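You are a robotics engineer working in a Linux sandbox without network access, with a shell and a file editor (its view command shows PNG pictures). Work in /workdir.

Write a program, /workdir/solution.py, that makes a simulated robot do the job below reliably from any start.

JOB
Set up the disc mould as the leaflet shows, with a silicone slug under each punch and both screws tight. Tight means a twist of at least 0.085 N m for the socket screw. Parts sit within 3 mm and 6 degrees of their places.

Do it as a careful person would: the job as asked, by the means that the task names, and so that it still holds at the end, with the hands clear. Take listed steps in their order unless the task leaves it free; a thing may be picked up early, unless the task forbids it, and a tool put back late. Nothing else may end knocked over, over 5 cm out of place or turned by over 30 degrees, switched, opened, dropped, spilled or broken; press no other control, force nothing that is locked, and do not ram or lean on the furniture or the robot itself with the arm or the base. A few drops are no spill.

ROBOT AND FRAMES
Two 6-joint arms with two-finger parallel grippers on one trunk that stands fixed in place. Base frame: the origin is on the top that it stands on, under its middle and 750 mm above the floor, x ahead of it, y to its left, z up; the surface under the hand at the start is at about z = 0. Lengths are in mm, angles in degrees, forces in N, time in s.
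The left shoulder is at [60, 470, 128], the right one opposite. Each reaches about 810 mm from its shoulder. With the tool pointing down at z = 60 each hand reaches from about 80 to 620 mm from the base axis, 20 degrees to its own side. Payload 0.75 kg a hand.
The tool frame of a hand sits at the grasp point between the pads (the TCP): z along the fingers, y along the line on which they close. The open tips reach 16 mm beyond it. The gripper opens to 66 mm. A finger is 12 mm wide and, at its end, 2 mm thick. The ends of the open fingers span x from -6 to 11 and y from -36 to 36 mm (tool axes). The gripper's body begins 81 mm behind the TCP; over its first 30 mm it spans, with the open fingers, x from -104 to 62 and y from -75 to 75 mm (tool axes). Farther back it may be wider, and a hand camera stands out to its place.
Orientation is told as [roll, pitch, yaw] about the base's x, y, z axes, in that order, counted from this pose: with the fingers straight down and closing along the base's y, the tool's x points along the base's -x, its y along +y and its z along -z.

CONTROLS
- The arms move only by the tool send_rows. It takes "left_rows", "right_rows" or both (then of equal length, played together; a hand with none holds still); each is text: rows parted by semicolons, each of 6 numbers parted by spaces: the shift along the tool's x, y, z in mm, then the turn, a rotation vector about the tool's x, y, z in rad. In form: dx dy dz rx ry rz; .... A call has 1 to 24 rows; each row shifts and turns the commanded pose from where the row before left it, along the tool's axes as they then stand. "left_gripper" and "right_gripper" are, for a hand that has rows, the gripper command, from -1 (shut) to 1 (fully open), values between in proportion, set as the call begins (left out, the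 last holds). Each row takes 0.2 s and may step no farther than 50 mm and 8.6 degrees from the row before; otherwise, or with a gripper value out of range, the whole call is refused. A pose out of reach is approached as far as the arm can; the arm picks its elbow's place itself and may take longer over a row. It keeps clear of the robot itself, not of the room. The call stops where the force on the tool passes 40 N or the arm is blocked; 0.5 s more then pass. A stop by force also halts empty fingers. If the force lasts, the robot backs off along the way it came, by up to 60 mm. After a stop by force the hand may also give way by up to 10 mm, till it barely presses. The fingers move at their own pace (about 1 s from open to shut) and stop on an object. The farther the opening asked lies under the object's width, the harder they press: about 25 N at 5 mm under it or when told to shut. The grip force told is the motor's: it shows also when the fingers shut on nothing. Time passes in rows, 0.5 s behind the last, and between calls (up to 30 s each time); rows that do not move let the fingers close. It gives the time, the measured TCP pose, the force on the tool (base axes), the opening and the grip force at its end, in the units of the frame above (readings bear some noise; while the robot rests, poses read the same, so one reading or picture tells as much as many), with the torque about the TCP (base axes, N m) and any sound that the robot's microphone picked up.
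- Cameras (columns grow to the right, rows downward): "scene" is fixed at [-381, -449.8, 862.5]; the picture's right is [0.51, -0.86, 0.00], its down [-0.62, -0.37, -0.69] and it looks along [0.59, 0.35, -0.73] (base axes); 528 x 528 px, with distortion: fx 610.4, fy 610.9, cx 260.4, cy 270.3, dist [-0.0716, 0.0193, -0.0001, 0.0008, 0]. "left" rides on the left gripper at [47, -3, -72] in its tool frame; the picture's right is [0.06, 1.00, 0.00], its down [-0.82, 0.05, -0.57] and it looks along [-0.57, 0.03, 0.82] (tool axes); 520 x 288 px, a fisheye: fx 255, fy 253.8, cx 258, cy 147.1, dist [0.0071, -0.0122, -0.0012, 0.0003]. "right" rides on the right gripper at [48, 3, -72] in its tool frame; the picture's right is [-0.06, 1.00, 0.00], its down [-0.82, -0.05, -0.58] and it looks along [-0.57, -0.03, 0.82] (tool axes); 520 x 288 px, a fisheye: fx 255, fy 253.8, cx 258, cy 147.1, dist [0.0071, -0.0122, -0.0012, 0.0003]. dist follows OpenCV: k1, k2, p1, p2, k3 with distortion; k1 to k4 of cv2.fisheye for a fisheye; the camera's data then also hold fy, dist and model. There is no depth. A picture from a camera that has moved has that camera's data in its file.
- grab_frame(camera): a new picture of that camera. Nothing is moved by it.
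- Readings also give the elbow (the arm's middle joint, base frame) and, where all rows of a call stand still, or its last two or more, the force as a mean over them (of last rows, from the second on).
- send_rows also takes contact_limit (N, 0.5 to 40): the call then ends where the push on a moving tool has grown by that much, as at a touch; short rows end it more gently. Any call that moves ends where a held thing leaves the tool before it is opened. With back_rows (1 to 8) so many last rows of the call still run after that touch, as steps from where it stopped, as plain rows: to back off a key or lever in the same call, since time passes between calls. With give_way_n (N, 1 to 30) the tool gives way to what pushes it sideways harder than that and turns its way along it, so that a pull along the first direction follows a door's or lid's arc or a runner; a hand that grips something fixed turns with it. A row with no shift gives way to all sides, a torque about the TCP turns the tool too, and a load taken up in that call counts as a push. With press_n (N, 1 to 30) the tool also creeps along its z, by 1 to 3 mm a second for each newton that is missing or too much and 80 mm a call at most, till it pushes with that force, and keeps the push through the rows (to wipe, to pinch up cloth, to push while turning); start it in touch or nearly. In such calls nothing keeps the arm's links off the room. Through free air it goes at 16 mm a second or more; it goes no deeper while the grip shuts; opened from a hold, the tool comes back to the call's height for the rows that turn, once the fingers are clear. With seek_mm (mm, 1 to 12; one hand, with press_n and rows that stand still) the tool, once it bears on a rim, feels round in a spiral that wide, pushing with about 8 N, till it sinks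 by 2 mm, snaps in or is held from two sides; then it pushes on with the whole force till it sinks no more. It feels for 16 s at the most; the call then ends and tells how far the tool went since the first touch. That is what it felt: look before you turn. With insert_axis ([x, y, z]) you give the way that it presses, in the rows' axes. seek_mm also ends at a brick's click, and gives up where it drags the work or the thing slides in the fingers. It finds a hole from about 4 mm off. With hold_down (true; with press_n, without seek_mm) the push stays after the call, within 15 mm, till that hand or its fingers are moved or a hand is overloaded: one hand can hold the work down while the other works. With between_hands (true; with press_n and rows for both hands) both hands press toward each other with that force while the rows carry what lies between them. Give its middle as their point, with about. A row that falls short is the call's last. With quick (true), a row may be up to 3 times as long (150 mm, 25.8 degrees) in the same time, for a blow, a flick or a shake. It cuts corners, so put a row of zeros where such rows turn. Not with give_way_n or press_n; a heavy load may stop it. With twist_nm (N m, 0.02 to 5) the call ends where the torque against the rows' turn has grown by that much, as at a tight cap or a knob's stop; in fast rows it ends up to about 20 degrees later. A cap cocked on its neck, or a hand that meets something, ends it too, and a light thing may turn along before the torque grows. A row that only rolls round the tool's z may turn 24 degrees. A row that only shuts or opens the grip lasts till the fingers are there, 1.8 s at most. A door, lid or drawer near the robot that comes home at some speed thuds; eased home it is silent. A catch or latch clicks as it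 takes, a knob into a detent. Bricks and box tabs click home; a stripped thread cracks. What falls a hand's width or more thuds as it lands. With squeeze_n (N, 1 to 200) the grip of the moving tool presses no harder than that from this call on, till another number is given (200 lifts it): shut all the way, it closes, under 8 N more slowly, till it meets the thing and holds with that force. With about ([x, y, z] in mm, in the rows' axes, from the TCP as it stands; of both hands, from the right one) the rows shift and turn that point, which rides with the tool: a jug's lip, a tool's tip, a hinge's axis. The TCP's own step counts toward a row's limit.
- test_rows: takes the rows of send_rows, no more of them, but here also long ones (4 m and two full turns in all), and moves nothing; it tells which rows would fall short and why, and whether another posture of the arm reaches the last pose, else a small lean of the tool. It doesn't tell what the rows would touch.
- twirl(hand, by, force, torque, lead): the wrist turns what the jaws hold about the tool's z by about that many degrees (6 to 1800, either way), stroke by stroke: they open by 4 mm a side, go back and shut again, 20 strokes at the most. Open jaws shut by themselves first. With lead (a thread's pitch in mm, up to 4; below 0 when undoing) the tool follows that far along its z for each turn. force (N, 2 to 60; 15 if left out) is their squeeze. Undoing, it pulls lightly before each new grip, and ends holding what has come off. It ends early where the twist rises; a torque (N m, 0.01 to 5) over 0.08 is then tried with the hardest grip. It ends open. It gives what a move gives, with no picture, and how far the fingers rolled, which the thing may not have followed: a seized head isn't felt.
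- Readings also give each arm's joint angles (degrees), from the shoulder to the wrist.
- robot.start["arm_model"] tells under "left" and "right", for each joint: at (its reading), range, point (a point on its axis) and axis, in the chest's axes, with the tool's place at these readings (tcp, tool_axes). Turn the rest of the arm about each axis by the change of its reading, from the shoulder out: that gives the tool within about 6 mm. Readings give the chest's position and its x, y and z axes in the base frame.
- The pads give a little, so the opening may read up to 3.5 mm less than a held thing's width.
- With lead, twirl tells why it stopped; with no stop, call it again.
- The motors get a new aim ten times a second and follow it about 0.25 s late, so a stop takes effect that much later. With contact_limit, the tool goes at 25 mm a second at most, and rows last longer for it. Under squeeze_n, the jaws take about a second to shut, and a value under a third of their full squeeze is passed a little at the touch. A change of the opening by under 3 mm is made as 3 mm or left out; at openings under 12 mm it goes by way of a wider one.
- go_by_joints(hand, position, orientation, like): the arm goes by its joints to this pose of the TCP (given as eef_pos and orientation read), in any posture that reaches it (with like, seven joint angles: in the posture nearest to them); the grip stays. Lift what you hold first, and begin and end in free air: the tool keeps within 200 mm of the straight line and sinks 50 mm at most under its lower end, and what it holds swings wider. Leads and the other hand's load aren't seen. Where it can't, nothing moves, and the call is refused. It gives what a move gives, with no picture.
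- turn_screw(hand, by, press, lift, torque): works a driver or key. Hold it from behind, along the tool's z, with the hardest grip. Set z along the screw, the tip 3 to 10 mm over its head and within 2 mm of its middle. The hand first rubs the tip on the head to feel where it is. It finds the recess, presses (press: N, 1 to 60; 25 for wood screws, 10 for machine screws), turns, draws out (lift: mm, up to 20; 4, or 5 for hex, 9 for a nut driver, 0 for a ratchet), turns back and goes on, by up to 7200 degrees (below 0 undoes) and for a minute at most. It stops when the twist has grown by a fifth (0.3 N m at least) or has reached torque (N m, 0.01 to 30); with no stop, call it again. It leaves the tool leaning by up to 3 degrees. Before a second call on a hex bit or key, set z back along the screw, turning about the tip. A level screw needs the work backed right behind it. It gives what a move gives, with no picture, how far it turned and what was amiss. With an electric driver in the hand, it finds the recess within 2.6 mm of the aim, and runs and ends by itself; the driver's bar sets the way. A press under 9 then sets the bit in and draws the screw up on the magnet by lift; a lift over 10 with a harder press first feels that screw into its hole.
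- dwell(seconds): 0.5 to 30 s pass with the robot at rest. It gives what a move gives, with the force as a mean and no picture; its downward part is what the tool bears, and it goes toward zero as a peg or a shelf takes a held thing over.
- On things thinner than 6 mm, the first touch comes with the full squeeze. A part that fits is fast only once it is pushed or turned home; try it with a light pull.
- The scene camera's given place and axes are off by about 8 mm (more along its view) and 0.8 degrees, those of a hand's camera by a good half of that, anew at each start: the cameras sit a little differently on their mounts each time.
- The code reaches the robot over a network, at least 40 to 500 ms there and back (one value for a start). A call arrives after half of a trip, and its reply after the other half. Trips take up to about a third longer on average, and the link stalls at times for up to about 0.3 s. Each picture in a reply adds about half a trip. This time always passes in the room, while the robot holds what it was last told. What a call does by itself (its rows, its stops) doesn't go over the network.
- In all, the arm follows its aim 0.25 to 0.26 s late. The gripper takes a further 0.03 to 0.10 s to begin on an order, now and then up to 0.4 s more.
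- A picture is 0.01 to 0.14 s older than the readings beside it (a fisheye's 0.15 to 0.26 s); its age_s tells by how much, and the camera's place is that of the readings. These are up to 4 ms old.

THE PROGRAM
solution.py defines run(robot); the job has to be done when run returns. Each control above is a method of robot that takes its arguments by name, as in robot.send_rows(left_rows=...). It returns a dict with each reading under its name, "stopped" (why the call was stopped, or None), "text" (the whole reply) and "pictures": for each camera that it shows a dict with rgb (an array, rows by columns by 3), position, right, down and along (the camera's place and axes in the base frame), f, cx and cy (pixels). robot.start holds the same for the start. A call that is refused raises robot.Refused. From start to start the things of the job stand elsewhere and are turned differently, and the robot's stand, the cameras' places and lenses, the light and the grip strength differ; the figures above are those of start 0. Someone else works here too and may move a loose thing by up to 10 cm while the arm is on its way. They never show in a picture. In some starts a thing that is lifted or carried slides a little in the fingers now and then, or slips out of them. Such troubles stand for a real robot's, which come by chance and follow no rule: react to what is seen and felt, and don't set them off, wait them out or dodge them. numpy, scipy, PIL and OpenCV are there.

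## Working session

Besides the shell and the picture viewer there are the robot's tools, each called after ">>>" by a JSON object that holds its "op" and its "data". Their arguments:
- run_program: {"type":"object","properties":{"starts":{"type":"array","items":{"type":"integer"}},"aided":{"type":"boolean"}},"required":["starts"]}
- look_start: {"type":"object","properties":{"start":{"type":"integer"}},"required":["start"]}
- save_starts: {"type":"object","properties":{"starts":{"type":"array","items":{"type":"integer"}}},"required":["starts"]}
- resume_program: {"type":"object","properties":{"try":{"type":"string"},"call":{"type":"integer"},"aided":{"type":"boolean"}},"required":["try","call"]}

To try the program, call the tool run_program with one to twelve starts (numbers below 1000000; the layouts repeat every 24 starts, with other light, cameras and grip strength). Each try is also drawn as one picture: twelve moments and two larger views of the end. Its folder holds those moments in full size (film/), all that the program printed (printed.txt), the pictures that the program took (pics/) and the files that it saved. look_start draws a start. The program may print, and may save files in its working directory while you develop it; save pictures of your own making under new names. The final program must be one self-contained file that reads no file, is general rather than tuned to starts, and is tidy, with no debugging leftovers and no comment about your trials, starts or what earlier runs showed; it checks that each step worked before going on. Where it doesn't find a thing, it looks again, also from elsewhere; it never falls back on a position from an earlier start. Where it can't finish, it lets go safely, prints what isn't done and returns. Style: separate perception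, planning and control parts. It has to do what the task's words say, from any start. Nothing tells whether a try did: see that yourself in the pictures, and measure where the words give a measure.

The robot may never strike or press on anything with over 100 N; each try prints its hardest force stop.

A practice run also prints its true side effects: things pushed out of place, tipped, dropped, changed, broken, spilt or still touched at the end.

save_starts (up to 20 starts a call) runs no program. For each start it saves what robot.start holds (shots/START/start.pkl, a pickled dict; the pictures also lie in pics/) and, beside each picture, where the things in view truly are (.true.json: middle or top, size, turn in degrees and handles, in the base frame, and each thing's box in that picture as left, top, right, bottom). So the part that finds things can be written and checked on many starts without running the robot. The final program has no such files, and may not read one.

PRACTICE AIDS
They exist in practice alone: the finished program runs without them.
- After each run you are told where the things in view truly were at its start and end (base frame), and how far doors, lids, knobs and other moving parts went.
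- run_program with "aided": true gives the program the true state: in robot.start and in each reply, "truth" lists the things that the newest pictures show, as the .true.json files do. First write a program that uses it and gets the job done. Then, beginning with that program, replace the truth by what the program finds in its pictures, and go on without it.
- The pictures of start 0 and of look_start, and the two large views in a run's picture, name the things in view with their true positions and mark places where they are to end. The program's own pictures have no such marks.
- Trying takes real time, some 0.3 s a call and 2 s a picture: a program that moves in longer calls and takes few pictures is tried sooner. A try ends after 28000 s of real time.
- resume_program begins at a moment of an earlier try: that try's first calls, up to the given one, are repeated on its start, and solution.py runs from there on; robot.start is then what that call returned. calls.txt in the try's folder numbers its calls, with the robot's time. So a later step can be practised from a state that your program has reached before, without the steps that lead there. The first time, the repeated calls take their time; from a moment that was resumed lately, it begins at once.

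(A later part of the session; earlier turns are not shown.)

```bash
cd /workdir && cat src/60_fitter.py
```

```text
# ======================================================================================================
# Control: going about, and looking round
# ======================================================================================================

class Hands:
    """Both hands. One is at work while the other is parked."""

    def __init__(self, robot, bench):
        self.bench = bench
        self.of = {side: Hand(robot, side, bench.calibration) for side in SIDES}
        self.at_work = None

    @property
    def carrier(self):
        """The hand that holds a part, if one does."""
        return next((hand for hand in self.of.values() if hand.held), None)

    def use(self, side):
        """The hand of this side, with the other one out of its way."""
        if self.at_work and self.at_work.side != side:
            self.park()
        self.at_work = self.of[side]
        return self.at_work

    def space(self, obstacles):
        return Space(self.at_work.side, [*self.bench.things(), *obstacles], self.at_work.opening, self.at_work.held)

    def travel(self, tool, obstacles=()):
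        hand = self.at_work
        path = self.space(obstacles).path(hand.arm.joints(hand.tool), hand.arm.joints(tool))
        hand.swing(*[hand.calibration.joints(hand.side, hand.arm.tool(joints)) for joints in path])

    def park(self):
        if self.at_work:
            self.travel(self.at_work.arm.tool(PARK))
            self.at_work = None

    def withdraw(self):
        """Backs the hand at work away from a trouble, and notes where it has lost a part."""
        hand = self.at_work
        if hand is None:
            return
        hand.relax()
        if hand.held and hand.opening < 2:
            hand.held, self.bench.missed_at = None, carry(hand.tool, PINCH)
        if not hand.held and hand.squeeze > 5:
            hand.set_opening(hand.opening + 14)
        hand.rise(np.clip(150 - hand.tool[2, 3], 0, 45))

    def free(self, tools, least_gap, obstacles=()):
        """Those of these poses at which the hand at work has room."""
        return [tool for tool, gap in zip(tools, self.space(obstacles).postures(tools)[1]) if gap > least_gap]

    def pictures_from(self, tools, obstacles=()):
        for tool in tools:
            self.travel(tool, obstacles)
            yield self.at_work.look()

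    def open_hand(self, side):
        """The hand of this side, with its fingers out of its camera's way."""
        hand = self.use(side)
        if hand.opening < WIDEST_OPENING - 6:
            self.travel(hand.arm.tool(NEAR_VIEW + WAIST * np.clip(hand.joints[0], 20, 90)))
            hand.set_opening(WIDEST_OPENING)
        return hand

    def look_over(self, side, shift=0.0):
        """Pictures of all the bench that one hand can see."""
        arm = self.open_hand(side).arm
        return list(self.pictures_from(self.free([arm.tool(joints + WAIST * shift) for joints in SURVEY[side]], 22)))

    def look_at(self, place, side=None):
        """Pictures of a place from near by; with the nearer hand, unless one is named."""
        hand = self.open_hand(side or ("left" if place[1] > 0 else "right"))
        free = (next(iter(self.free(tools, 22)), None) for tools in views_of(hand.arm, place))
        return list(self.pictures_from([tool for tool in free if tool is not None][:4]))


def mount_of(start, side):
    """The camera's pose on the gripper as the robot tells it."""
    data = start["pictures"][side]
    axes = Rotation.from_matrix(np.c_[data["right"], data["down"], data["along"]]).as_matrix()
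    return inv(read_pose(start, side)) @ pose(data["position"], axes)


class Scout:
    """Takes the hand cameras round until the bench's things are known."""

    def __init__(self, hands, start):
        self.hands, self.bench, self.start = hands, hands.bench, start

    def calibrate(self):
        """Finds the cameras' mounts and the bolster. Returns the pictures that it took, for each side."""
        hands, calibration, pictures = self.hands, self.bench.calibration, {}
        calibration.sightings.clear()
        calibration.mounts.clear()
        for side in SIDES:
            pictures[side] = hands.look_over(side)
            calibration.set_mount(side, *fit_mount(pictures[side], mount_of(self.start, side)))
            for picture in pictures[side]:
                picture.mask_fingers(calibration.mount(side))
        for shift in (8, -8, None):
            if self.bench.find_mould(pictures["left"] + pictures["right"]):
                return pictures
            for side in SIDES if shift else ():
                pictures[side] += hands.look_over(side, shift)
        raise Trouble("the bolster is not in sight")

    def survey(self):
        """Calibrates the arms and finds everything."""
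        bench = self.bench
        for hand in self.hands.of.values():
            if hand is not self.hands.at_work:
                hand.swing(PARK)
        pictures = self.calibrate()
        bench.find_rack(pictures["right"])
        bench.find_leaflet(pictures["left"] + pictures["right"])
        for side in SIDES[::-1]:
            close = self.hands.look_at(bench.mould.place, side)
            bench.learn_from(bench.mould, close + pictures[side])
            pictures[side] += close
        if bench.rack:
            bench.learn_from(bench.rack, pictures["right"])
        for shape in (RETAINER, PRESS_PLATE):
            bench.find_spares(shape, 1, pictures["left"])
            for plate in bench.spares(shape):
                bench.learn_from(plate, pictures["left"])
        bench.find_leaflet(pictures["left"] + pictures["right"])
        bench.find_key(pictures["right"])
        for shape in (INSERT, PUNCH, SLUG):
            bench.find_spares(shape, len(POCKETS), pictures[HANDLING[shape].side])

    def provide(self, shape, count):
        """Looks for parts of a shape while fewer than this count are known: where one was last missed, then all over."""
        bench, (first, second) = self.bench, sides_for(shape)

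        def lacking():
            return len(bench.spares(shape)) < count

        def examine(place):
            pictures = self.hands.look_at(place)
            if shape in RACKED:
                bench.find_in_rack(shape, pictures)
            if lacking():
                bench.find_near(shape, place, pictures)

        missed_at, bench.missed_at = bench.missed_at, None
        if lacking() and missed_at is not None:
            examine(missed_at)
        for side, shift in ((first, 0), (second, 0), (first, 9)):
            if not lacking():
                return
            pictures = self.hands.look_over(side, shift)
            if shape in RACKED:
                bench.find_in_rack(shape, pictures)
            else:
                bench.find_spares(shape, count, pictures, least_support=0.2)
            for suspect in bench.suspects(shape, pictures)[:2] if lacking() and pictures else ():
                if lacking():
                    examine(suspect)
        if not bench.spares(shape):
            raise Absent(f"no {shape.name} is in sight")

    def search_mould(self):
        """Looks for the mould with an empty hand, while the other keeps what it holds."""
        sides = [side for side, hand in self.hands.of.items() if not hand.held]
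        if not any(self.bench.find_mould_again(self.hands.look_over(side, shift)) for shift in (0, 9) for side in sides):
            raise MouldMoved("the mould is not in sight")

    def pictures_over(self, point, obstacle):
        """Yields close pictures of a point of the mould, by the hand at work if that has room there."""
        hands = self.hands
        for side in sorted(SIDES, key=lambda side: hands.of[side] is not hands.at_work):
            tools = hands.free(views_over(hands.use(side).arm, point), 6, [obstacle])
            yield from hands.pictures_from(tools, [obstacle])
            if len(tools) > 1:
                return

    def inspect(self, seat, felt):
        """Looks into a seat. Returns whether its part is home, and else the part, if it sits there high or cocked.

        That the hand has just felt the part go home counts as much as one picture.
        """
        bench, member = self.bench, Thing(seat.shape, seat.at(seat.home))
        highest = Thing(seat.shape, bench.mould.pose @ seat.at(seat.home if felt else seat.rim))
        top = carry(bench.mould.pose, (*seat.place, max(seat.home + seat.shape.height, seat.rim)))
        votes, views = int(felt), []
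        for picture in itertools.chain([self.hands.at_work.look()] if felt else [], self.pictures_over(top, highest)):
            mould = bench.see_mould_with(picture, member)
            if mould is not None:
                views.append((picture, mould))
                votes += bench.judge(picture, mould, member, felt)
            if votes > 1:
                return True, None
        if not views and not felt:
            raise MouldMoved("the mould is not where it was")
        for picture, mould in views:
            fit = bench.see_member(picture, mould, member, rise=seat.rim - seat.home + 3, cocked=True)
            note('  cocked %.2f %.2f' % (fit.score, fit.seen), pose_gap(fit.pose, member.pose) * DEG)  #DEV
            if fit.score > 0.7 and fit.seen > 0.4:
                home = norm(fit.pose[:3, 3] - member.place) < 3 and tilt_of(fit.pose) < 6
                return home, None if home else Thing(seat.shape, mould @ fit.pose)
        return votes > 0, None


# ======================================================================================================
# Control: taking, setting in, tightening
# ======================================================================================================

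class Fitter:
    """Handles the parts."""

    # Where the foot is aimed, from the hole as seen, at one attempt after another.
    AIMS = ((0, 0), (0, 0), *ring(0, 0, 0, 1.2, 4)[0][:, :2], (0, 0), *ring(0, 0, 0, 2.2, 6)[0][:, :2])
    SNUG_TWIST, TIGHT_TWIST = 0.06, 0.085

    def __init__(self, hands):
        self.hands, self.bench = hands, hands.bench
        self.failed_grasps = []
        self.was_at_seat = False

    def take(self, seat, parts, look=True):
        """Takes one of these parts for a seat and lifts it."""
        bench, shape = self.bench, seat.shape
        grasp = Route(bench, seat, self.failed_grasps).grasp(parts)
        self.failed_grasps.append(grasp)
        hand, part, (part_tool, width) = self.hands.use(grasp.side), grasp.part, grip_on(shape, grasp.lean)
        seen, over = bench.pose_of(part), overhang(shape, inv(part_tool))
        note(' take', shape.name, grasp.side, grasp.lean, grasp.spin, seen[:3, 3], round(tilt_of(seen)))  #DEV
        hand.set_opening(grasp.opening)
        self.hands.travel(drawn_back(grasp.tool(seen), over + HOVER))
        if look:
            seen = bench.see_spare(hand.look(), part)
        if look and seen is not None:
            hand.slide(drawn_back(grasp.tool(seen), over + 6))
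            seen = bench.see_spare(hand.look(), part, seen)
        if seen is None:
            bench.refute(part)
            raise Absent(f"the {shape.name} is not where it was")
        tool, frame = grasp.tool(seen), grasp.frame(seen)
        hand.slide(tool, 6)
        if all(hand.home_in(carry(tool, PINCH)) > tolerance for tolerance in (3.0, 3.5)):
            raise Trouble(f"the fingers do not get to the {shape.name}")
        hand.set_opening(0)
        note('  shut', hand.opening, hand.squeeze, carry(hand.tool, PINCH) - carry(tool, PINCH))  #DEV
        if not hand.grips(width):
            bench.refute(part)
            raise Absent(f"the fingers have missed the {shape.name}")
        bench.forget(part)
        self.failed_grasps.remove(grasp)
        in_hand = shifted(inv(tool) @ frame, (carry(inv(hand.tool) @ tool, PINCH) - PINCH) * (1, 0, 1))
        hand.held = Held(shape, in_hand, in_hand, width)
        hand.rise(LIFT)

    def see_held(self, picture):
        hand = self.hands.at_work
        if hand.opening < 2:
            raise Trouble(f"the {hand.held.shape.name} has slipped out")
        if self.bench.see_held(picture, hand.held) < 0.35 or not hand.grips(hand.held.width):
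            raise Askew(f"the {hand.held.shape.name} lies askew in the hand")

    def see_hole(self, seat, mould=None):
        """Looks at the held part and at the mould. Returns the mould's pose as it suits this seat."""
        bench, hand = self.bench, self.hands.at_work
        picture = hand.look()
        self.see_held(picture)
        blockers = [hand.held.seen_from(bench.calibration.mount(hand.side))]
        seen = bench.see_holder(picture, bench.mould, blockers, mould)
        if seen is None:
            if mould is None:
                raise MouldMoved("the mould is not where it was")
            return mould
        hole = seat.at(seat.rim)[:3, 3]
        rim = carry(seen, hole)
        for member in bench.mould.members:
            if seat.opens_in(member):
                fit = bench.see_member(picture, seen, member, blockers)
                note('  target %.2f %.2f' % (fit.score, fit.seen), carry(fit.pose @ inv(member.pose), hole) - hole)  #DEV
                rim = carry(seen @ fit.pose @ inv(member.pose), hole)
        level = upright(seen)
        return shifted(level, rim - carry(level, hole))

    def beside(self, tool):
        """A pose next to this one, which shows what a held plate hides."""
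        options = [shifted(tool, tool[:3, 1] * shift) for shift in (-52, 52)]
        return options[np.argmax(self.hands.space(()).postures(options)[1])]

    def bring_in(self, seat):
        """Carries the held part to its seat and feels its foot into the hole. Returns the probe and the mould's pose."""
        bench, hand = self.bench, self.hands.use(self.hands.carrier.side)
        self.see_held(hand.look())
        held, planned = hand.held, hand.held.pose
        cost, spin = plan_seating(bench, hand.side, seat, planned, held.width)
        if not np.isfinite(cost):
            raise Askew(f"this grasp of the {seat.shape.name} does not suit its seat")

        def part_over(mould, gap):
            if tilt_of(inv(planned) @ held.pose) > 10:
                raise Trouble(f"the {seat.shape.name} has turned in the fingers")
            return mould @ seat.at(seat.rim + gap) @ flat_pose(0, 0, spin)

        flat, over = isinstance(seat.shape, Block), part_over(bench.mould.pose, HOVER) @ inv(held.pose)
        self.hands.travel(self.beside(over) if flat else over)
        self.was_at_seat = True
        mould = self.see_hole(seat)
        if flat:
            hand.slide(part_over(mould, HOVER) @ inv(held.pose))
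        probe = Probe(hand)
        for aim in self.AIMS:
            hand.slide(part_over(mould, 10) @ inv(held.pose), 8)
            mould = self.see_hole(seat, mould)
            note('  peck', aim, pose_gap(probe.pose, part_over(mould, 0)) * DEG)  #DEV
            if abs(probe.height - mould[2, 3] - seat.rim - 10) > 5 or tilt_of(probe.pose) > 1.2:
                hand.slide(part_over(mould, 10) @ inv(held.pose), 8)
            if probe.enter(shifted(part_over(mould, 0), (*aim, 0))):
                return probe, mould
            probe.back_off()
        raise Askew(f"the {seat.shape.name} does not go in")

    def set_in(self, seat):
        """Sets the held part into its seat and lets go. Tells whether it was felt to go home."""
        probe, mould = self.bring_in(seat)
        bottom = mould[2, 3] + seat.home + seat.fall
        tolerance, beyond = 3.5 if seat.shape is SCREW else 1.5, 6 if seat.shape is PUNCH else 2
        probe.sink(bottom - beyond)
        for radius in (2.0, 4.0, 4.0):
            if probe.height > bottom + tolerance:
                probe.wiggle(radius, 1.0 if isinstance(seat.shape, Block) else 4.0)
                probe.sink(bottom - beyond)
        note('  sunk to %.1f' % (probe.height - mould[2, 3]))  #DEV
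        if seat.shape is PUNCH and probe.height < bottom - 4.5:
            raise NoSlug("there is no slug under the punch")
        felt = probe.height < bottom + tolerance + 1 and probe.hand.grips(probe.held.width)
        self.let_go()
        return felt

    def let_go(self):
        hand, held = self.hands.at_work, self.hands.at_work.held
        hand.relax()
        hand.set_opening(held.width + HANDLING[held.shape].slack)
        hand.held = None
        hand.rise(overhang(held.shape, held.pose) + HOVER)

    def put_down(self, seat):
        """Puts the held part, which is meant for this seat, on a free place of the bench."""
        hand = self.hands.use(self.hands.carrier.side)
        rest = Route(self.bench, seat).rest(hand.side, hand.held)
        note(' put down', rest[:3, 3], round(tilt_of(rest)), round(lean_of(hand.held.pose)))  #DEV
        self.hands.travel(shifted(rest, UP * (HOVER + 8)) @ inv(hand.held.pose))
        hand.slide(shifted(rest, UP * 9) @ inv(hand.held.pose), 8)
        probe = Probe(hand)
        probe.sink(rest[2, 3] - 3)
        self.bench.loose.append(Thing(hand.held.shape, on_bench(hand.held.shape, probe.pose)))
        self.let_go()

    def see_screw(self, screw):
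        """Where the foot of a screw is that stands in the mould. Its known height rises if it is seen to be higher."""
        picture = self.hands.at_work.look()
        mould = self.bench.see_holder(picture, self.bench.mould)
        if mould is None:
            raise MouldMoved("the mould is not where it was")
        fit = self.bench.see_member(picture, mould, screw, rise=4.0)
        note('  screw %.2f %.2f' % (fit.score, fit.seen), fit.pose[:3, 3] - screw.place, screw.place[2], true_of(Seat(SCREW, screw.place[:2], 0, 0), self.bench))  #DEV
        if fit.score < 0.55:
            return carry(mould, screw.place)
        if fit.pose[2, 3] > screw.place[2] + 1.2:
            screw.place[2] = fit.pose[2, 3]
        return carry(mould, (*fit.pose[:2, 3], screw.place[2]))

    def come_to_screw(self, screw):
        """Brings the better hand over a screw, ready to turn it."""
        mould = self.bench.mould.pose
        side, first, last = plan_strokes(self.bench.things(without=screw), carry(mould, (*screw.place[:2], SCREW_HOME)))
        hand = self.hands.use(side)
        note(' turn', side, first, last)  #DEV
        hand.set_opening(TURNING_OPENING + 6)
        self.hands.travel(turning_pose(carry(mould, screw.place) + UP * HOVER, first))
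        return Turner(hand, self.see_screw(screw), first, last)

    def look_again(self, turner, screw):
        turner.hand.slide(shifted(turner.start, UP * 15), 8)
        turner.foot = self.see_screw(screw)

    def run_down(self, turner, screw, height):
        """Turns a screw until it is seen to be down to a height."""
        for _ in range(4):
            for _ in range(min(int(np.ceil((screw.place[2] - height) / turner.advance)), 5)):
                turner.stroke(Turner.QUICK)
                drop = min(turner.advance, screw.place[2] - SCREW_HOME)
                screw.place[2] -= drop
                turner.foot = turner.foot - UP * drop
            self.look_again(turner, screw)
            if screw.place[2] < height + 0.05:
                return
        raise Trouble("the screw does not go down")

    def start_screw(self, screw):
        turner = self.come_to_screw(screw)
        self.run_down(turner, screw, SCREW_HOME + 3.5)
        turner.hand.rise(HOVER)

    def tighten(self, screw):
        """Runs a screw down and turns on while the fingers slip on its head. Tells whether the twist asked for was felt.

        The screw creeps on under the slipping fingers, and the weaker their squeeze, the more strokes that takes.
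        """
        turner = self.come_to_screw(screw)
        self.run_down(turner, screw, SCREW_HOME)
        turner.reaches(self.SNUG_TWIST, 5)
        for count in range(int(np.clip(37 - turner.squeeze, 6, 16))):
            if count % 5 == 0:
                self.look_again(turner, screw)
            turner.stroke(Turner.SLOW)
        tight = turner.reaches(self.TIGHT_TWIST, 4)
        self.look_again(turner, screw)
        if screw.place[2] > SCREW_HOME + 0.05:
            raise Trouble("the screw is not down")
        turner.hand.rise(HOVER)
        return tight
```

```bash
cd /workdir && cat src/70_job.py src/90_run.py dev/e20.py
```

```text
# ======================================================================================================
# The job
# ======================================================================================================

SEATS = ([Seat(INSERT, place, 28.0, 10.0) for place in POCKETS[::-1]]
         + [Seat(RETAINER, PLATE_MIDDLE, 49.6, 28.0)]
         + [Seat(SCREW, place, 40.0, 26.0) for place in SCREW_HOLES]
         + [Seat(SLUG, place, 49.6, 30.3, fall=14.5) for place in POCKETS]
         + [Seat(PUNCH, place, 49.6, 41.2) for place in POCKETS]
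         + [Seat(PILLAR, place, 40.0, 10.0) for place in PILLAR_HOLES]
         + [Seat(PRESS_PLATE, PLATE_MIDDLE, 89.3, 68.0)]
         + [Seat(THERMOMETER, THERMOMETER_HOLE, 28.0, 10.0)])


@dataclass(frozen=True)
class Step:
    action: str
    seat: Seat = None

    def __str__(self):
        if self.seat is None:
            return f"{self.action} the bench"
        return f"{self.action} the {self.seat.shape.name} at {self.seat.place}"


def leaflet_steps():
    """The steps in the leaflet's order. Both screws are started before either is tightened."""
    steps, screws = [Step("survey")], [seat for seat in SEATS if seat.shape is SCREW]
    for seat in SEATS:
        steps += [Step("set in", seat)] + [Step("start", seat)] * (seat in screws)
        if seat is screws[-1]:
            steps += [Step("tighten", screw) for screw in screws[::-1]]
    return steps


class Job:
    """Works through the steps, and recovers from their troubles."""

    ATTEMPTS = 10

    def __init__(self, robot):
        self.bench = Bench(Calibration({side: Arm(side) for side in SIDES}))
        self.hands = Hands(robot, self.bench)
        self.scout, self.fitter = Scout(self.hands, robot.start), Fitter(self.hands)
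        self.members = {}
        self.done = set()

    @property
    def open_steps(self):
        return [step for step in leaflet_steps() if step not in self.done]

    def set_in(self, seat):
        """Gets a part into its seat and sees that it is home. A part that was lost there is looked for first."""
        fitter, felt = self.fitter, False
        if not self.hands.carrier and not fitter.was_at_seat:
            self.fetch(seat)
        if self.hands.carrier:
            felt = fitter.set_in(seat)
        home, cocked = (True, None) if felt and seat.shape is SCREW else self.scout.inspect(seat, felt)
        fitter.was_at_seat = cocked is not None
        if cocked:
            fitter.take(seat, [cocked], look=False)
        if not home:
            raise Trouble(f"the {seat.shape.name} is not home")
        self.members[seat] = Thing(seat.shape, seat.at(seat.home))
        self.bench.mould.members.append(self.members[seat])

    def fetch(self, seat):
        try:
            self.scout.provide(seat.shape, sum(other.shape is seat.shape and other not in self.members for other in SEATS))
        except Absent:
            self.fitter.was_at_seat = True
            raise
        self.fitter.take(seat, self.bench.spares(seat.shape))

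    def doubt(self, seat):
        """Takes back that a seat is filled, until a look shows it to be."""
        self.bench.mould.members.remove(self.members.pop(seat))
        self.done -= {step for step in self.done if step.seat is seat}
        self.fitter.was_at_seat = True
        self.bench.missed_at = self.bench.mould.place

    def do(self, step):
        if step.action == "survey":
            self.scout.survey()
        elif step.action == "set in":
            self.set_in(step.seat)
        elif step.action == "start":
            self.fitter.start_screw(self.members[step.seat])
        elif not self.fitter.tighten(self.members[step.seat]):
            print(f"Not confirmed: the screw at {step.seat.place} is down, but the fingers slip before its twist is felt.")
        self.done.add(step)

    def recover(self, step, trouble):
        self.hands.withdraw()
        if isinstance(trouble, MouldMoved):
            self.scout.search_mould()
        if isinstance(trouble, Askew) and self.hands.carrier:
            self.fitter.put_down(step.seat)
        if isinstance(trouble, NoSlug):
            self.doubt(next(seat for seat in SEATS if seat.shape is SLUG and seat.place == step.seat.place))
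        if isinstance(trouble, Absent) and step.action == "start":
            self.doubt(step.seat)

    def work(self):
        failures, trouble = Counter(), None
        while self.open_steps:
            step = self.open_steps[0]
            note('==', step, 'recover' if trouble else '')  #DEV
            checkpoint(self, step, trouble)  #DEV
            try:
                if trouble:
                    self.recover(step, trouble)
                else:
                    self.do(step)
                trouble = None
            except Trouble as error:
                note('TROUBLE', type(error).__name__, error)  #DEV
                trouble = error
                failures[step] += 1
                if failures[step] >= self.ATTEMPTS:
                    raise

    def stand_down(self):
        """Puts down what a hand still holds, and takes the hands clear."""
        for _ in range(3):
            try:
                self.hands.withdraw()
                if self.hands.carrier:
                    self.fitter.put_down(self.open_steps[0].seat)
                self.hands.park()
                return
            except Trouble as trouble:
                print(f"While taking the hands clear: {trouble}.")
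        if self.hands.carrier and self.hands.carrier is self.hands.at_work:
            Probe(self.hands.carrier).sink(0)
            self.fitter.let_go()


def run(robot):
    job = Job(robot)
    try:
        job.work()
    except Trouble as trouble:
        print(f"Stopped: {trouble}.")
    try:
        job.stand_down()
    except Trouble as trouble:
        print(f"The hands are not clear: {trouble}.")
    print("Not done: " + "; ".join(map(str, job.open_steps)) + "." if job.open_steps else "The mould is set up.")
RESUME=None
def checkpoint(job,step,trouble):
    robot=job.hands.of['left'].robot;k=leaflet_steps().index(step);robot.tag='%d %s'%(k,step)
    if not trouble and k not in SAVED:
        SAVED.add(k);save_state(job,robot,'state%d.pkl'%k);open('steps.txt','a').write('%d %s call %d\n'%(k,step,robot.n))
        if k==1: note('cal',[job.bench.calibration.errors[h][:8] for h in SIDES]);note([(t.shape.name[:4],t.place[:2].round().tolist()) for t in job.bench.things()])
        if k%4==1: finish(job,robot)
    if trouble: print(k,str(trouble)[:44])
SAVED=set()
def finish(job,robot): dump(robot,cal=(job.bench.calibration.errors,job.bench.calibration.mounts),B=job.bench.mould and job.bench.mould.pose)
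def run(robot):
    import traceback
    robot=Spy(robot);job=Job(robot)
    try:
        if RESUME:
            job=load_state(robot,'/workdir/runs/%s/state%d.pkl'%RESUME)
        prepare(job,robot)
        try: job.work()
        except Trouble as e: note('END',e);print('END',robot.tag,str(e)[:60])
        job.stand_down();print('open',len(job.open_steps))
    except Exception: note(traceback.format_exc());print('CRASH',robot.tag)
    finally: finish(job,robot)
def prepare(job,robot): pass
```

```bash
cd /workdir && cat src/00_head.py src/50_hand.py src/52_insert.py
```

```text
"""Sets up the disc mould: inserts, retainer plate, screws, slugs, punches, pillars, press plate, thermometer.

Parts of the file:
  shapes      what the parts and the robot measure
  perception  shapes fitted to the pictures of the hand cameras, and the arms calibrated from them
  planning    kinematics, clearances, choice of grasps and paths
  control     moves, grips and insertions
  job         the leaflet's steps, each one checked

Lengths are in mm. Poses are 4 x 4 matrices; a_b is the pose of frame b in frame a.
"""
import copy
import itertools
from collections import Counter, defaultdict
from dataclasses import dataclass, field

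import cv2
import numpy as np
from numpy.linalg import inv, norm
from scipy.spatial.transform import Rotation

UP = np.array([0.0, 0.0, 1.0])
TOOL_DOWN = np.diag([-1.0, 1.0, -1.0])


class Trouble(Exception):
    """A step did not work."""


class Absent(Trouble):
    """A part is not where it was thought to be."""


class Askew(Trouble):
    """A part cannot be set in as it is held."""


class NoSlug(Askew):
    """A punch has sunk too deep."""


class MouldMoved(Trouble):
    """The mould is not where it was seen before."""


def first_of(option):
    return option[0]


def pose(position=(0, 0, 0), rotation=None):
    matrix = np.eye(4)
    matrix[:3, 3] = position
    if rotation is not None:
        matrix[:3, :3] = rotation
    return matrix


def turn(rotvec):
    return cv2.Rodrigues(np.array(rotvec, float))[0]


def rotvec_of(rotation):
    return Rotation.from_matrix(rotation).as_rotvec()


def flat_pose(x, y, yaw=0.0, z=0.0):
    """An upright pose; yaw in degrees."""
    return pose((x, y, z), turn(UP * np.radians(yaw)))


def yaw_of(matrix):
    return np.degrees(np.arctan2(matrix[1, 0], matrix[0, 0]))


def tilt_of(matrix):
    return np.degrees(np.arccos(np.clip(matrix[2, 2], -1, 1)))


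def wrap(degrees, period=360.0):
    return (degrees + period / 2) % period - period / 2


def step_pose(step):
    """The pose of a shift and a rotation vector."""
    return pose(step[:3], turn(step[3:6]))


def step_of(matrix):
    return np.r_[matrix[:3, 3], rotvec_of(matrix[:3, :3])]


def pose_gap(a, b):
    """Shift and turn, in their parent's axes, that take pose b to pose a."""
    return np.r_[a[:3, 3] - b[:3, 3], rotvec_of(a[:3, :3] @ b[:3, :3].T)]


def shifted(matrix, shift):
    return pose(shift) @ matrix


def carry(matrix, points):
    return np.asarray(points, float) @ matrix[:3, :3].T + matrix[:3, 3]


# ======================================================================================================
# Control: one hand
# ======================================================================================================

def read_pose(reply, side):
    angles = Rotation.from_euler("xyz", reply[f"{side}_orientation"], degrees=True)
    return pose(reply[f"{side}_eef_pos"], angles.as_matrix() @ TOOL_DOWN)


def rows_between(commands):
    return [step_of(inv(a) @ b) for a, b in zip(commands, commands[1:])]


class Hand:
    """Takes a hand to true poses. Its commands lead the soft joints by their sag and their friction."""

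    FRICTION = np.array([0.17, 0.7, 0.33, 0.2, 0.25, 0.2])
    ROWS_PER_CALL = 24

    def __init__(self, robot, side, calibration):
        self.robot, self.side, self.calibration = robot, side, calibration
        self.arm = calibration.arms[side]
        self.reply = robot.start
        self.command = read_pose(self.reply, side)
        self.heading = np.zeros(6)
        self.held = None

    @property
    def joints(self):
        return self.arm.joints(read_pose(self.reply, self.side))

    @property
    def tool(self):
        return self.calibration.tool(self.side, self.joints)

    @property
    def opening(self):
        return self.reply[f"{self.side}_finger_gap"]

    @property
    def squeeze(self):
        return self.reply[f"{self.side}_gripper_force"]

    @property
    def force(self):
        return np.array(self.reply[f"{self.side}_ft_force"])

    def grips(self, width):
        """Whether the shut fingers are on a thing of this width."""
        return -3.8 < self.opening - width < 1.8

    def call(self, control, **arguments):
        """Calls a control of the robot. Returns why it was stopped, if it was."""
        try:
            self.reply = control(**arguments)
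        except self.robot.Refused as refusal:
            raise Trouble(f"the {self.side} arm refused a move: {refusal}") from None
        if self.reply["stopped"]:
            self.command = read_pose(self.reply, self.side)
        return self.reply["stopped"]

    def send(self, rows, **options):
        """Sends rows. Returns why they were stopped, if they were."""
        for first in range(0, len(rows), self.ROWS_PER_CALL):
            part = rows[first:first + self.ROWS_PER_CALL]
            text = "; ".join(" ".join(f"{value:.5f}" for value in row) for row in part)
            stopped = self.call(self.robot.send_rows, **{f"{self.side}_rows": text}, **options)
            if stopped:
                return stopped
            for row in part:
                self.command = self.command @ step_pose(row)
        return None

    def insist(self, stopped):
        if stopped:
            raise Trouble(f"the {self.side} arm was {stopped}")

    def set_opening(self, opening):
        self.send(np.zeros((1, 6)), **{f"{self.side}_gripper": float(np.clip(2 * opening / WIDEST_OPENING - 1, -1, 1))})

    def command_for(self, joints):
        _, points, _ = self.arm.chain(joints)
        reach = norm((points[4] - points[1])[:2]) / 450
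        return self.arm.tool(joints + np.array([0, -0.9 * reach, -0.47, 0, -0.15, 0]) + self.FRICTION * self.heading)

    def rows_along(self, path):
        """Rows that take the joint readings along a path."""
        before, commands = self.joints, [self.command]
        for joints in path:
            moves = np.abs(joints - before) > 0.04
            self.heading = np.where(moves, np.sign(joints - before), self.heading)
            before, start = np.where(moves, joints, before), commands[-1]
            step = step_of(inv(start) @ self.command_for(joints))
            count = int(max(norm(step[:3]) / 48, norm(step[3:]) / 0.147)) + 1
            commands += [start @ step_pose(step * (k + 1) / count) for k in range(count)]
        return rows_between(commands)

    def follow(self, path):
        """Follows a path of joint readings, and comes to rest."""
        self.insist(self.send([*self.rows_along(path), np.zeros(6)]))

    def relax(self):
        """Commands the arm to stay where it is, so that it presses on nothing."""
        self.heading[:] = 0
        self.insist(self.send(self.rows_along([self.joints])))

    def regain_step(self):
        """Relaxes the arm by a command that is not a step from the last one, since a sum of rows drifts."""
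        self.heading[:] = 0
        command = self.command_for(self.joints)
        angles = Rotation.from_matrix(command[:3, :3] @ TOOL_DOWN).as_euler("xyz", degrees=True)
        try:
            self.insist(self.call(self.robot.go_by_joints, hand=self.side, position=command[:3, 3].tolist(),
                                  orientation=angles.tolist(), like=self.reply[f"{self.side}_joint angles"]))
            self.command = command
        except Trouble:
            self.relax()

    def swing(self, *stations):
        """Goes through these joint readings in free air."""
        self.regain_step()
        stations = (self.joints,) + stations
        self.follow([joints for a, b in zip(stations, stations[1:]) for joints in self.arm.between(a, b)])

    def slide(self, target, pace=12.0):
        """Goes straight to a true pose, by so many mm a row."""
        start = self.tool
        step = step_of(inv(start) @ target)
        count = int(max(norm(step[:3]), 200 * norm(step[3:])) / pace) + 1
        self.follow([self.calibration.joints(self.side, start @ step_pose(step * (k + 1) / count)) for k in range(count)])

    def rise(self, height):
        self.slide(shifted(self.tool, UP * height), 8)

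    def turn_joints(self, turns, **options):
        """Turns the joints' commands by these degrees, one row each. The other joints keep theirs, and stay stuck.

        Returns why it was stopped, if it was.
        """
        aim, commands = self.arm.joints(self.command), [self.command]
        for change in turns:
            heading = np.where(np.abs(change) > 1e-6, np.sign(change), self.heading)
            aim = aim + change + 0.8 * self.FRICTION * (heading - self.heading)
            self.heading = heading
            commands.append(self.arm.tool(aim))
        return self.send(rows_between(commands), **options)

    def nudge(self, *turns):
        self.insist(self.turn_joints(turns))

    def slopes(self, point):
        """Shift of a point of the tool, and turn of the tool, per degree of each joint."""
        tool = self.tool
        return self.arm.jacobian(self.arm.joints(tool), carry(tool, point))

    def home_in(self, target):
        """Takes the point between the fingertips to a place near by. Returns what it still misses by."""
        for attempt in range(6):
            miss, slopes = target - carry(self.tool, PINCH), self.slopes(PINCH)
            turns = steering(slopes, miss)
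            turns *= norm(slopes[:3] * turns, axis=0) > 0.7 + 0.1 * attempt
            if not turns.any():
                break
            self.nudge(np.clip(0.7 * turns, -0.8, 0.8))
        if self.heading.any():
            self.relax()
        return norm(target - carry(self.tool, PINCH))

    def look(self):
        data = self.robot.grab_frame(camera=self.side)["pictures"][self.side]
        picture = Picture(data, self.side, self.joints, self.opening)
        if self.side in self.calibration.mounts:
            picture.mask_fingers(self.calibration.mount(self.side))
        return picture


# ======================================================================================================
# Control: setting a held part into a hole, and turning a screw
# ======================================================================================================

class Probe:
    """Fine moves of a held part's foot, made with as few joints as will do.

    The force readings are too rough for light parts. A touch shows instead as a lag: the foot stays behind its
    command, and the soft arm presses with about 1.5 N for each millimetre of it. Sideways the wrist gives easily,
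    so a chamfer guides the part.
    """

    TOUCH = 3.0
    ENTRY = 2.6
    MOST_FORCE = 10.0

    def __init__(self, hand):
        self.hand, self.held = hand, hand.held
        self.free_lag = self.lag

    @property
    def pose(self):
        return self.hand.tool @ self.held.pose

    @property
    def height(self):
        return self.pose[2, 3]

    @property
    def lag(self):
        hand = self.hand
        return carry(hand.arm.tool(hand.joints) - hand.command, self.held.place)[2]

    @property
    def slopes(self):
        return self.hand.slopes(self.held.place)

    def bears(self, lag):
        """Whether the foot stays so far behind, or the force on it is more than friction accounts for."""
        return self.lag - self.free_lag > lag or self.hand.force[2] > self.MOST_FORCE

    def back_off(self):
        """Lifts the foot clear, by the shoulder alone."""
        height = self.height + 5
        for _ in range(8):
            if self.height > height:
                break
            self.hand.nudge(SHOULDER * 5 / self.slopes[2, 1])

    def enter(self, goal):
        """Comes down by the shoulder while waist and wrist steer. Tells whether the foot went in at the goal pose."""
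        flat = isinstance(self.held.shape, Block)
        self.free_lag, tolerance = np.inf, 0.6
        for _ in range(36):
            before, slopes, off = self.height, self.slopes, pose_gap(goal, self.pose)
            gap = -off[2]
            if gap < -self.ENTRY:
                return True
            if gap < 1.5 and not np.isfinite(self.free_lag):
                self.free_lag = self.lag
            if self.bears(self.TOUCH if gap < 1.5 else 2 * self.TOUCH):
                return False
            steer = steering(slopes, off[:3], off[5] if flat else None) * (1 - SHOULDER)
            miss = norm((slopes @ steer)[[0, 1, 5]] * (1, 1, 65 * flat))
            steers = miss > (0.4 if gap > 0.8 else 1.1)
            waits = gap < 4 and miss > tolerance and steers
            tolerance += 0.12 * waits
            down = 0 if waits else np.clip(gap - 2.5, 1.7, 3)
            self.hand.nudge(np.clip(0.6 * steer, -0.8, 0.8) * steers - SHOULDER * down / slopes[2, 1])
            note('     gap %.1f miss %.1f down %.1f lag %.1f' % (gap, miss, down, self.lag - self.free_lag), (self.pose - goal)[:3, 3], self.hand.force[2])  #DEV
            if down and goal[2, 3] + 0.8 < self.height < before - 0.8:
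                self.free_lag = self.lag
        return False

    def sink(self, height):
        """Goes straight down to a height, or until it bears on something."""
        for _ in range(40):
            if self.height < height or self.bears(self.TOUCH + 1):
                break
            self.hand.nudge(np.linalg.solve(self.slopes, np.r_[0, 0, -2.2, 0, 0, 0]))
        note('     sunk %.1f lag %.1f' % (self.height - height, self.lag - self.free_lag), self.hand.force[2])  #DEV

    def wiggle(self, radius, twist):
        """Leans round a circle by waist and wrist, and twists to and fro by some degrees."""
        slopes = self.slopes
        across, along = radius / norm(slopes[:2, 0]), radius / norm(slopes[:3, 4])
        offsets = [np.sin(angle / 4) * (WAIST * across * np.cos(angle) + PITCH * along * np.sin(angle)
                                        + ROLL * twist * np.sin(1.5 * angle)) for angle in np.linspace(0, 4 * np.pi, 17)]
        self.hand.nudge(*np.diff(offsets, axis=0))


class Turner:
    """Turns a screw with the fingertips, stroke by stroke. The wrist alone moves, so that the arm keeps its height."""

    SLOW, QUICK = 8.0, 21.0   # degrees a row

    def __init__(self, hand, foot, first, last):
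        self.hand, self.foot, self.first, self.span = hand, foot, first, first - last
        self.squeeze = 0.0

    @property
    def start(self):
        return turning_pose(self.foot, self.first)

    @property
    def advance(self):
        """How far one stroke takes a free screw down."""
        return SCREW_PITCH * self.span / 360

    def roll(self, degrees, pace, **options):
        """Rolls clockwise around the point between the fingertips. Returns why it was stopped, if it was."""
        arm, count = self.hand.arm, int(abs(degrees) / pace) + 1
        path = [self.hand.joints]
        centre = carry(arm.tool(path[0]), PINCH)
        for _ in range(count):
            joints = path[-1] + ROLL * arm.sign * degrees / count
            point = carry(arm.tool(joints), PINCH)
            joints[3:5] += np.linalg.solve(arm.jacobian(joints, point)[:2, 3:5], (centre - point)[:2])
            path.append(joints)
        return self.hand.turn_joints([*np.diff(path, axis=0), np.zeros(6)], quick=pace > self.SLOW, **options)

    def stroke(self, pace, **options):
        """Grips the head, rolls, opens and rolls back. Tells whether the twist asked for has ended the roll."""
        hand = self.hand
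        if norm(pose_gap(hand.tool, self.start)[:3]) > 4:
            hand.slide(self.start, 5)
        hand.regain_step()
        miss = hand.home_in(carry(self.start, PINCH))
        hand.set_opening(0)
        gripped, self.squeeze, before = hand.grips(2 * SCREW.radius), hand.squeeze, hand.joints[5]
        was = hand.opening, carry(hand.tool, PINCH) - carry(self.start, PINCH)  #DEV
        stopped = gripped and self.roll(self.span, pace, **options)
        note('  stroke', pace, options, '%.1f' % miss, *was, self.squeeze, hand.opening, carry(hand.tool, PINCH) - carry(self.start, PINCH), 'turned %.0f' % abs(hand.joints[5] - before), stopped and stopped[:90])  #DEV
        if stopped:
            hand.relax()
        hand.set_opening(TURNING_OPENING)
        if not gripped:
            raise Absent("the fingers find no screw's head")
        hand.insist(self.roll((before - hand.joints[5]) * hand.arm.sign, self.QUICK))
        return "torque grew" in (stopped or "")

    def reaches(self, twist, strokes):
        """Whether the screw bears this twist, in N m, within so many strokes."""
        return any(self.stroke(self.SLOW, twist_nm=twist) for _ in range(strokes))
```

```bash
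cd /workdir && cat src/26_bench.py
```

```text
# ======================================================================================================
# Perception: what lies where
# ======================================================================================================

HELD_SPREAD = spread((0.7, 0.3, 0.5), (0.8, 2.0, 1))
SLID_SPREAD = spread((3.0, 0.5, 4.0), (2, 8, 3))
SLIDES = [step_pose((x, 0, z, 0, np.radians(pivot), 0)) for x in (-4, 0, 4) for z in (-3, 0, 3, 7) for pivot in (-10, 0, 10)]
COCKINGS = [pose()] + [pose(rotation=turn(axis)) for axis in ring(0, 0, 0, np.radians(9), 5)[0]]


@dataclass(eq=False)
class Holder(Thing):
    """The mould or the rack, with what stands in it. Members are in its frame, and the first is its own body."""
    members: list

    @property
    def whole(self):
        return Stack(tuple(self.members))


@dataclass(eq=False)
class Held(Thing):
    """A thing in the tool's frame. Fits start from its anchor, so that their errors do not add up."""
    anchor: np.ndarray
    width: float


def upright(matrix, level=None):
    return flat_pose(*matrix[:2, 3], yaw_of(matrix), matrix[2, 3] if level is None else level)


def within(picture, camera, thing):
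    """The share of a thing's top that lies in the picture, and not too far off."""
    points = carry(inv(camera) @ thing.pose, thing.shape.face())
    return np.mean(picture.shows(picture.project(points)) & (norm(points, axis=1) < 420))


def shows_ring_in_bore(picture, camera_insert, radius, height):
    """How clearly a picture shows a ring that lies down in an insert's bore, from 0 to 1."""
    eye, (points, tangents) = inv(camera_insert)[:3, 3], ring(0, 0, height, radius, 48)
    at_mouth = points + (eye - points) * (INSERT.height - height) / (eye[2] - height)
    seen = (norm(at_mouth[:, :2], axis=1) < INSERT.bore - 1) & picture.shows(picture.project(carry(camera_insert, points)))
    if seen.sum() < 8:
        return 0.0
    pixels, normals = pixels_and_normals(picture, camera_insert, points[seen], tangents[seen])
    offsets, strength = picture.edges_across(pixels, normals, 3)
    return (strength * np.exp(-0.5 * offsets ** 2)).max(1).mean()


class Bench:
    """The things on the bench, as the pictures have shown them."""

    def __init__(self, calibration):
        self.calibration = calibration
        self.mould = self.rack = self.leaflet = None
        self.keys = []
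        self.slots = [Thing(shape, pose((x, 0, z))) for shape, x, z in RACK_SLOTS]
        self.racked = [Thing(RACK, pose()), *self.slots]
        self.loose = []
        self.mirages = []
        self.searched = defaultdict(list)
        self.missed_at = None

    def things(self, without=None):
        """Everything that is known, in the base frame."""
        joined = [Thing(member.shape, holder.pose @ member.pose) for holder in (self.mould, self.rack) if holder
                  for member in holder.members if without not in (holder, member)]
        return joined + [thing for thing in (*self.loose, self.leaflet) if thing and thing is not without]

    def blockers(self, camera, without=None):
        return [thing.seen_from(camera) for thing in (*self.things(without), *MAST)]

    def pose_of(self, part):
        return at_rest(part.shape, self.rack.pose @ part.pose if part in self.racked else part.pose)

    def spares(self, shape):
        return [part for part in self.loose + (self.racked if self.rack else []) if part.shape is shape]

    def forget(self, part):
        for known in (self.racked, self.loose):
            if part in known:
                known.remove(part)

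    def refute(self, part):
        """Forgets a part that a close look has not borne out. What is refuted twice is not believed again."""
        self.mirages.append(Thing(part.shape, self.pose_of(part)))
        self.missed_at = self.mirages[-1].middle
        self.forget(part)

    def is_mirage(self, thing):
        return sum(old.shape is thing.shape and old.fallen == thing.fallen and norm(old.middle - thing.middle) < 10
                   for old in self.mirages) > 1

    def fits_of(self, thing, pictures):
        """For each picture that should show a thing, its fit there."""
        pairs = []
        for picture in pictures:
            camera = self.calibration.camera(picture)
            if within(picture, camera, thing) > 0.4:
                blockers = self.blockers(camera, thing)
                fit = fit_resting(picture, camera, thing, spread((4, 4, 2), (0.6, 0.6, 2)), star(4, 3),
                                  COARSE[1:], blockers, thing.whole if isinstance(thing, Holder) else None)
                if not looks_like(picture, thing.shape, fit.pose, blockers):
                    fit.score = min(fit.score, 0.3)
                pairs += [(picture, fit)] * bool(fit.seen > 0.3)
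        return pairs

    def candidates(self, shape, pictures, least_support=0.04):
        """Unknown things of one shape that stand on the mat, those that most pictures agree on first."""
        found, others = [], [*self.things(), *MAST]
        for picture in pictures:
            camera = self.calibration.camera(picture)
            for fit in find_loose(picture, camera, shape, others):
                seen = on_bench(shape, camera @ fit.pose)
                found += ([Holder(RACK, seen @ flat_pose(0, 0, half), self.racked) for half in (0, 180)] if shape is RACK
                          else [Thing(shape, seen)])
        distinct = [a for k, a in enumerate(found) if not self.is_mirage(a)
                    and not any(norm(pose_gap(a.pose, b.pose) * (1, 1, 1, 9, 9, 9)) < 5 for b in found[:k])]
        support = {thing: sum(fit.seen ** 2 * (fit.score - 0.5) for _, fit in self.fits_of(thing, pictures))
                   for thing in distinct}
        ranked = []
        for thing in sorted(distinct, key=lambda thing: -support[thing]):
            apart = max(18, shape.height / 2)
            if support[thing] > least_support and all(norm(thing.middle - other.middle) > apart for other in ranked):
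                ranked.append(thing)
        note('cands', shape.name, [(t.middle[:2].round().tolist(), round(tilt_of(t.pose)), round(yaw_of(t.pose)), round(float(support[t]), 2)) for t in ranked])  #DEV
        return ranked

    def learn_from(self, thing, pictures):
        """Calibrates the arms on a flat thing."""
        for picture, fit in self.fits_of(thing, pictures):
            if fit.score > (0.6 if thing is self.rack else 0.75) and fit.seen > 0.45:
                self.calibration.add(picture, fit, thing)

    def find_mould(self, pictures):
        """Finds the bolster with arms that are not calibrated yet, and takes a first calibration from it."""
        sightings = [(picture, fit) for picture in pictures
                     for fit in find_loose(picture, self.calibration.camera(picture), BOLSTER, list(MAST), rough=True)]
        sightings.sort(key=lambda pair: -pair[1].seen * (pair[1].score - 0.65))
        mould, chosen = None, {}
        for picture, fit in sightings:
            seen = upright(self.calibration.camera(picture) @ fit.pose, 0.0)
            note('bolster', picture.side, '%.2f %.2f' % (fit.score, fit.seen), seen[:2, 3], round(yaw_of(seen)))  #DEV
            mould = mould or Holder(BOLSTER, seen, [Thing(BOLSTER, pose())])
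            if abs(wrap(yaw_of(seen) - yaw_of(mould.pose))) < 15 and norm(seen[:3, 3] - mould.place) < 70:
                chosen.setdefault(picture.side, (picture, fit))
        if len(chosen) < len(self.calibration.arms):
            return False
        self.mould = mould
        for picture, fit in chosen.values():
            self.calibration.add(picture, fit, mould)
        return True

    def find_mould_again(self, pictures):
        """Finds the mould, with all that is in it, by its uppermost plate."""
        plate = [member for member in self.mould.members if isinstance(member.shape, Block)][-1]
        best = (0.08, None)
        for picture in pictures:
            camera = self.calibration.camera(picture)
            for guess in Overhead(picture, camera, plate.place[2] + plate.shape.height, 2.5).matches(plate.shape, 2):
                for half in (0, 180):
                    fit = fit_shape(picture, self.mould.whole, inv(camera) @ guess @ flat_pose(0, 0, half) @ inv(plate.pose),
                                    spread((4, 4, 2), (0.6, 0.6, 3)), COARSE[1:])
                    best = max(best, (fit.seen * (fit.score - 0.6), camera @ fit.pose), key=first_of)
        if best[1] is not None:
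            self.mould.pose = upright(best[1], 0.0)
        return best[1] is not None

    def find_leaflet(self, pictures):
        self.leaflet = None
        self.leaflet = fit_leaflet(np.vstack([paper_rim(p, self.calibration.camera(p), self.things()) for p in pictures]))

    def find_rack(self, pictures):
        """Looks for the rack, unless the pictures bear out its known place or do not show that."""
        if self.rack is None or max((fit.score for _, fit in self.fits_of(self.rack, pictures)), default=1) < 0.55:
            self.rack = None
            self.rack = next(iter(self.candidates(RACK, pictures)), None)

    def find_in_rack(self, shape, pictures):
        """Looks into the rack's slots for this shape that are thought to be empty."""
        self.find_rack(pictures)
        for slot in self.slots:
            if self.rack and slot.shape is shape and slot not in self.racked:
                self.racked.append(slot)
                part = Thing(shape, self.pose_of(slot))
                seen = [self.see_spare(picture, slot) is not None for picture in pictures
                        if within(picture, self.calibration.camera(picture), part) > 0.9]
                if self.is_mirage(part) or sum(seen) <= len(seen) / 2:
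                    self.racked.remove(slot)

    def find_spares(self, shape, count, pictures, **options):
        """Makes up the known parts of a shape to this count, as far as the pictures show more."""
        missing = count - len(self.spares(shape))
        if missing > 0:
            self.loose += self.candidates(shape, pictures, **options)[:missing]

    def views(self, pictures, more):
        """Pictures as views of the base frame, in which the known things and some more are blockers."""
        cameras = [self.calibration.camera(picture) for picture in pictures]
        return [View(picture, camera, self.blockers(camera) + [thing.seen_from(camera) for thing in more])
                for picture, camera in zip(pictures, cameras)]

    def suspects(self, shape, pictures):
        """Places at which a part of this shape may have come to rest, those that were searched least often first."""
        more = [*self.keys, *ARM_FEET.values()]
        views = self.views(pictures, more)
        middle = np.mean([view.camera[:2, 3] for view in views], axis=0)
        places = [thing.middle for thing in self.candidates(shape, pictures, 0.2)]
        places += Search(views, shape, [*self.things(), *MAST, *more]).places(
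            np.maximum(middle - 330, BENCH_LOW), np.minimum(middle + 330, BENCH_HIGH), 8)
        note('suspects', shape.name, np.round(places).tolist())  #DEV
        return sorted(places, key=lambda place: sum(norm((place - old)[:2]) < 45 for old in self.searched[shape]))

    def find_near(self, shape, place, pictures):
        """Looks for an unknown part of this shape, in any pose, in close pictures of a place."""
        self.searched[shape].append(place)
        keys = self.keys if shape is SCREW else []
        part = len(pictures) > 1 and find_astray(self.views(pictures, keys), shape, place, [*self.things(), *MAST, *keys])
        note('near', shape.name, place.round(), len(pictures), part and (part.middle, round(tilt_of(part.pose))))  #DEV
        if part and not self.is_mirage(part):
            self.loose.append(part)

    def find_key(self, pictures):
        self.keys = [Thing(KEY_ROOM, stand.pose) for stand in self.candidates(KEY_STAND, pictures)[:1]]

    def see_holder(self, picture, holder, blockers=(), guess=None):
        """The pose at which a picture shows the mould or the rack; None if it is not near its place.

        Its known place follows if it has been pushed.
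        """
        camera = self.calibration.camera(picture)
        guess = inv(camera) @ (holder.pose if guess is None else guess)
        fit = fit_around(picture, holder.whole, guess, spread((2, 2, 2.5), (0.35, 0.35, 0.5)),
                         [pose(UP * z) for z in (0, -3, 3)], COARSE[2:], blockers)
        if fit.score < 0.6 and fit.seen > 0.12:
            fit = fit_around(picture, holder.whole, guess, spread((5, 5, 2.5), (0.35, 0.35, 2.5)), star(7), COARSE, blockers)
        note('  group %s %.2f %.2f' % (holder.shape.name, fit.score, fit.seen), step_of(inv(guess) @ fit.pose) * DEG)  #DEV
        if fit.score < 0.55 or fit.seen < 0.12:
            return None
        seen = camera @ fit.pose
        if norm(pose_gap(seen, holder.pose) * (1, 1, 0, 0, 0, 80)) > 2.5:
            holder.pose = upright(seen, 0.0)
        return seen

    def see_member(self, picture, mould, member, blockers=(), rise=0.0, cocked=False):
        """The fit, in the mould's frame, of a part that is in it. It may stand higher by up to rise, or be cocked."""
        camera_mould = inv(self.calibration.camera(picture)) @ mould
        others = [*blockers, *(Thing(m.shape, camera_mould @ m.pose) for m in self.mould.members if m is not member)]
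        tilt = 5.0 if cocked else 0.05 + rise / 12
        covariance = spread((1.5, 1.5, rise / 3) if cocked else (0.4, 0.4, 0.2 + rise / 3), (tilt, tilt, 0.5))
        offsets = [pose(UP * z) @ cocking for z in np.arange(0, rise + 1, 3) for cocking in (COCKINGS if cocked else [pose()])]
        fit = fit_around(picture, member.shape, camera_mould @ member.pose, covariance, offsets, FINE[1:], others)
        if rise and not has_its_colour(picture, member.shape, fit.pose, others):
            fit.score = min(fit.score, 0.3)
        fit.pose = inv(camera_mould) @ fit.pose
        return fit

    def see_slug(self, picture, mould, slug):
        """Above zero if a picture shows the top of a slug down in its insert, below zero if it shows the bare bottom."""
        insert = min((m for m in self.mould.members if m.shape is INSERT), key=lambda m: norm(m.place - slug.place))
        camera_insert = inv(self.calibration.camera(picture)) @ mould @ self.see_member(picture, mould, insert).pose
        eye = inv(camera_insert)[:3, 3] - UP * INSERT.height
        if norm(eye[:2]) > 0.5 * eye[2]:
            return 0.0
        return (shows_ring_in_bore(picture, camera_insert, SLUG_TOP_RADIUS, BORE_BOTTOM + SLUG_THICKNESS)
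                - shows_ring_in_bore(picture, camera_insert, INSERT.bore, BORE_BOTTOM))

    def see_mould_with(self, picture, member):
        """The mould's pose in a picture, whether this part is in it or not; None if it is not near its place."""
        filled = self.see_holder(picture, Holder(BOLSTER, self.mould.pose, self.mould.members + [member]))
        return self.see_holder(picture, self.mould) if filled is None else filled

    def judge(self, picture, mould, member, expected):
        """1 if a picture shows a part at home in the mould, -1 if it shows that it is not, and else 0."""
        if member.shape is SLUG:
            evidence = self.see_slug(picture, mould, member)
            note('  judge slug %.2f' % evidence)  #DEV
            return int(evidence > 0.1) - int(evidence < -0.15)
        fit = self.see_member(picture, mould, member, rise=5.0)
        off = abs(fit.pose[2, 3] - member.place[2])
        note('  judge %.2f %.2f' % (fit.score, fit.seen), pose_gap(fit.pose, member.pose) * DEG)  #DEV
        if fit.seen < 0.25:
            return 0
        return int(fit.score > (0.55 if expected else 0.68) and off < 3) - int(fit.score < 0.52 or off > 4)

    def see_spare(self, picture, part, guess=None):
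        """Where a picture shows a part that is still to be set in; None if it is not near its place or the guess."""
        camera, reach = self.calibration.camera(picture), 6.0 if guess is None else 2.0
        if guess is None and part in self.racked:
            rack = self.see_holder(picture, self.rack)
            if rack is not None:
                guess, reach = at_rest(part.shape, rack @ part.pose), 2.0
        thing = Thing(part.shape, self.pose_of(part) if guess is None else guess)
        blockers, flat = self.blockers(camera, part), isinstance(part.shape, Block)
        fit = fit_resting(picture, camera, thing, spread((reach, reach, 2 if flat else 0.3), (0.3, 0.3, 3)), star(reach),
                          COARSE if reach > 3 else FINE, blockers)
        note('  spare %s %.2f %.2f' % (part.shape.name, fit.score, fit.seen), pose_gap(camera @ fit.pose, thing.pose) * DEG)  #DEV
        coloured = any(test(picture, part.shape, fit.pose, blockers) for test in (has_its_colour, is_not_mat))
        return at_rest(part.shape, camera @ fit.pose) if fit.score > 0.5 and coloured else None

    def see_held(self, picture, held):
        """Updates a held part's pose in the tool's frame. Returns the fit's score.

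        A part slides out of the fingers far more readily than into them, so it takes less to believe that.
        """
        mount = self.calibration.mount(picture.side)
        guess, pinch = inv(mount) @ held.anchor, inv(held.anchor) @ pose(PINCH)

        def merit(slid):
            outward = step_of(inv(guess @ pinch) @ slid.pose @ pinch)[2] > 2.2
            return slid.score - (0.35 if not outward else 0.2 if held.shape is SLUG else 0.08)

        fit = fit_shape(picture, held.shape, guess, spread_in(pinch, HELD_SPREAD), FINE[1:])
        slid = max((fit_shape(picture, held.shape, guess, spread_in(pinch, SLID_SPREAD),
                              start=guess @ pinch @ slide @ inv(pinch)) for slide in SLIDES), key=merit)
        note('  held %.2f %.2f' % (fit.score, fit.seen), step_of(inv(pinch) @ inv(guess) @ fit.pose @ pinch) * DEG, 'slid %.2f' % slid.score, step_of(inv(pinch) @ inv(guess) @ slid.pose @ pinch) * DEG, picture.opening, 'ADOPT' * int(merit(slid) > fit.score))  #DEV
        if merit(slid) > fit.score:
            fit, held.anchor = slid, mount @ slid.pose
        held.pose = mount @ fit.pose
        return fit.score
```

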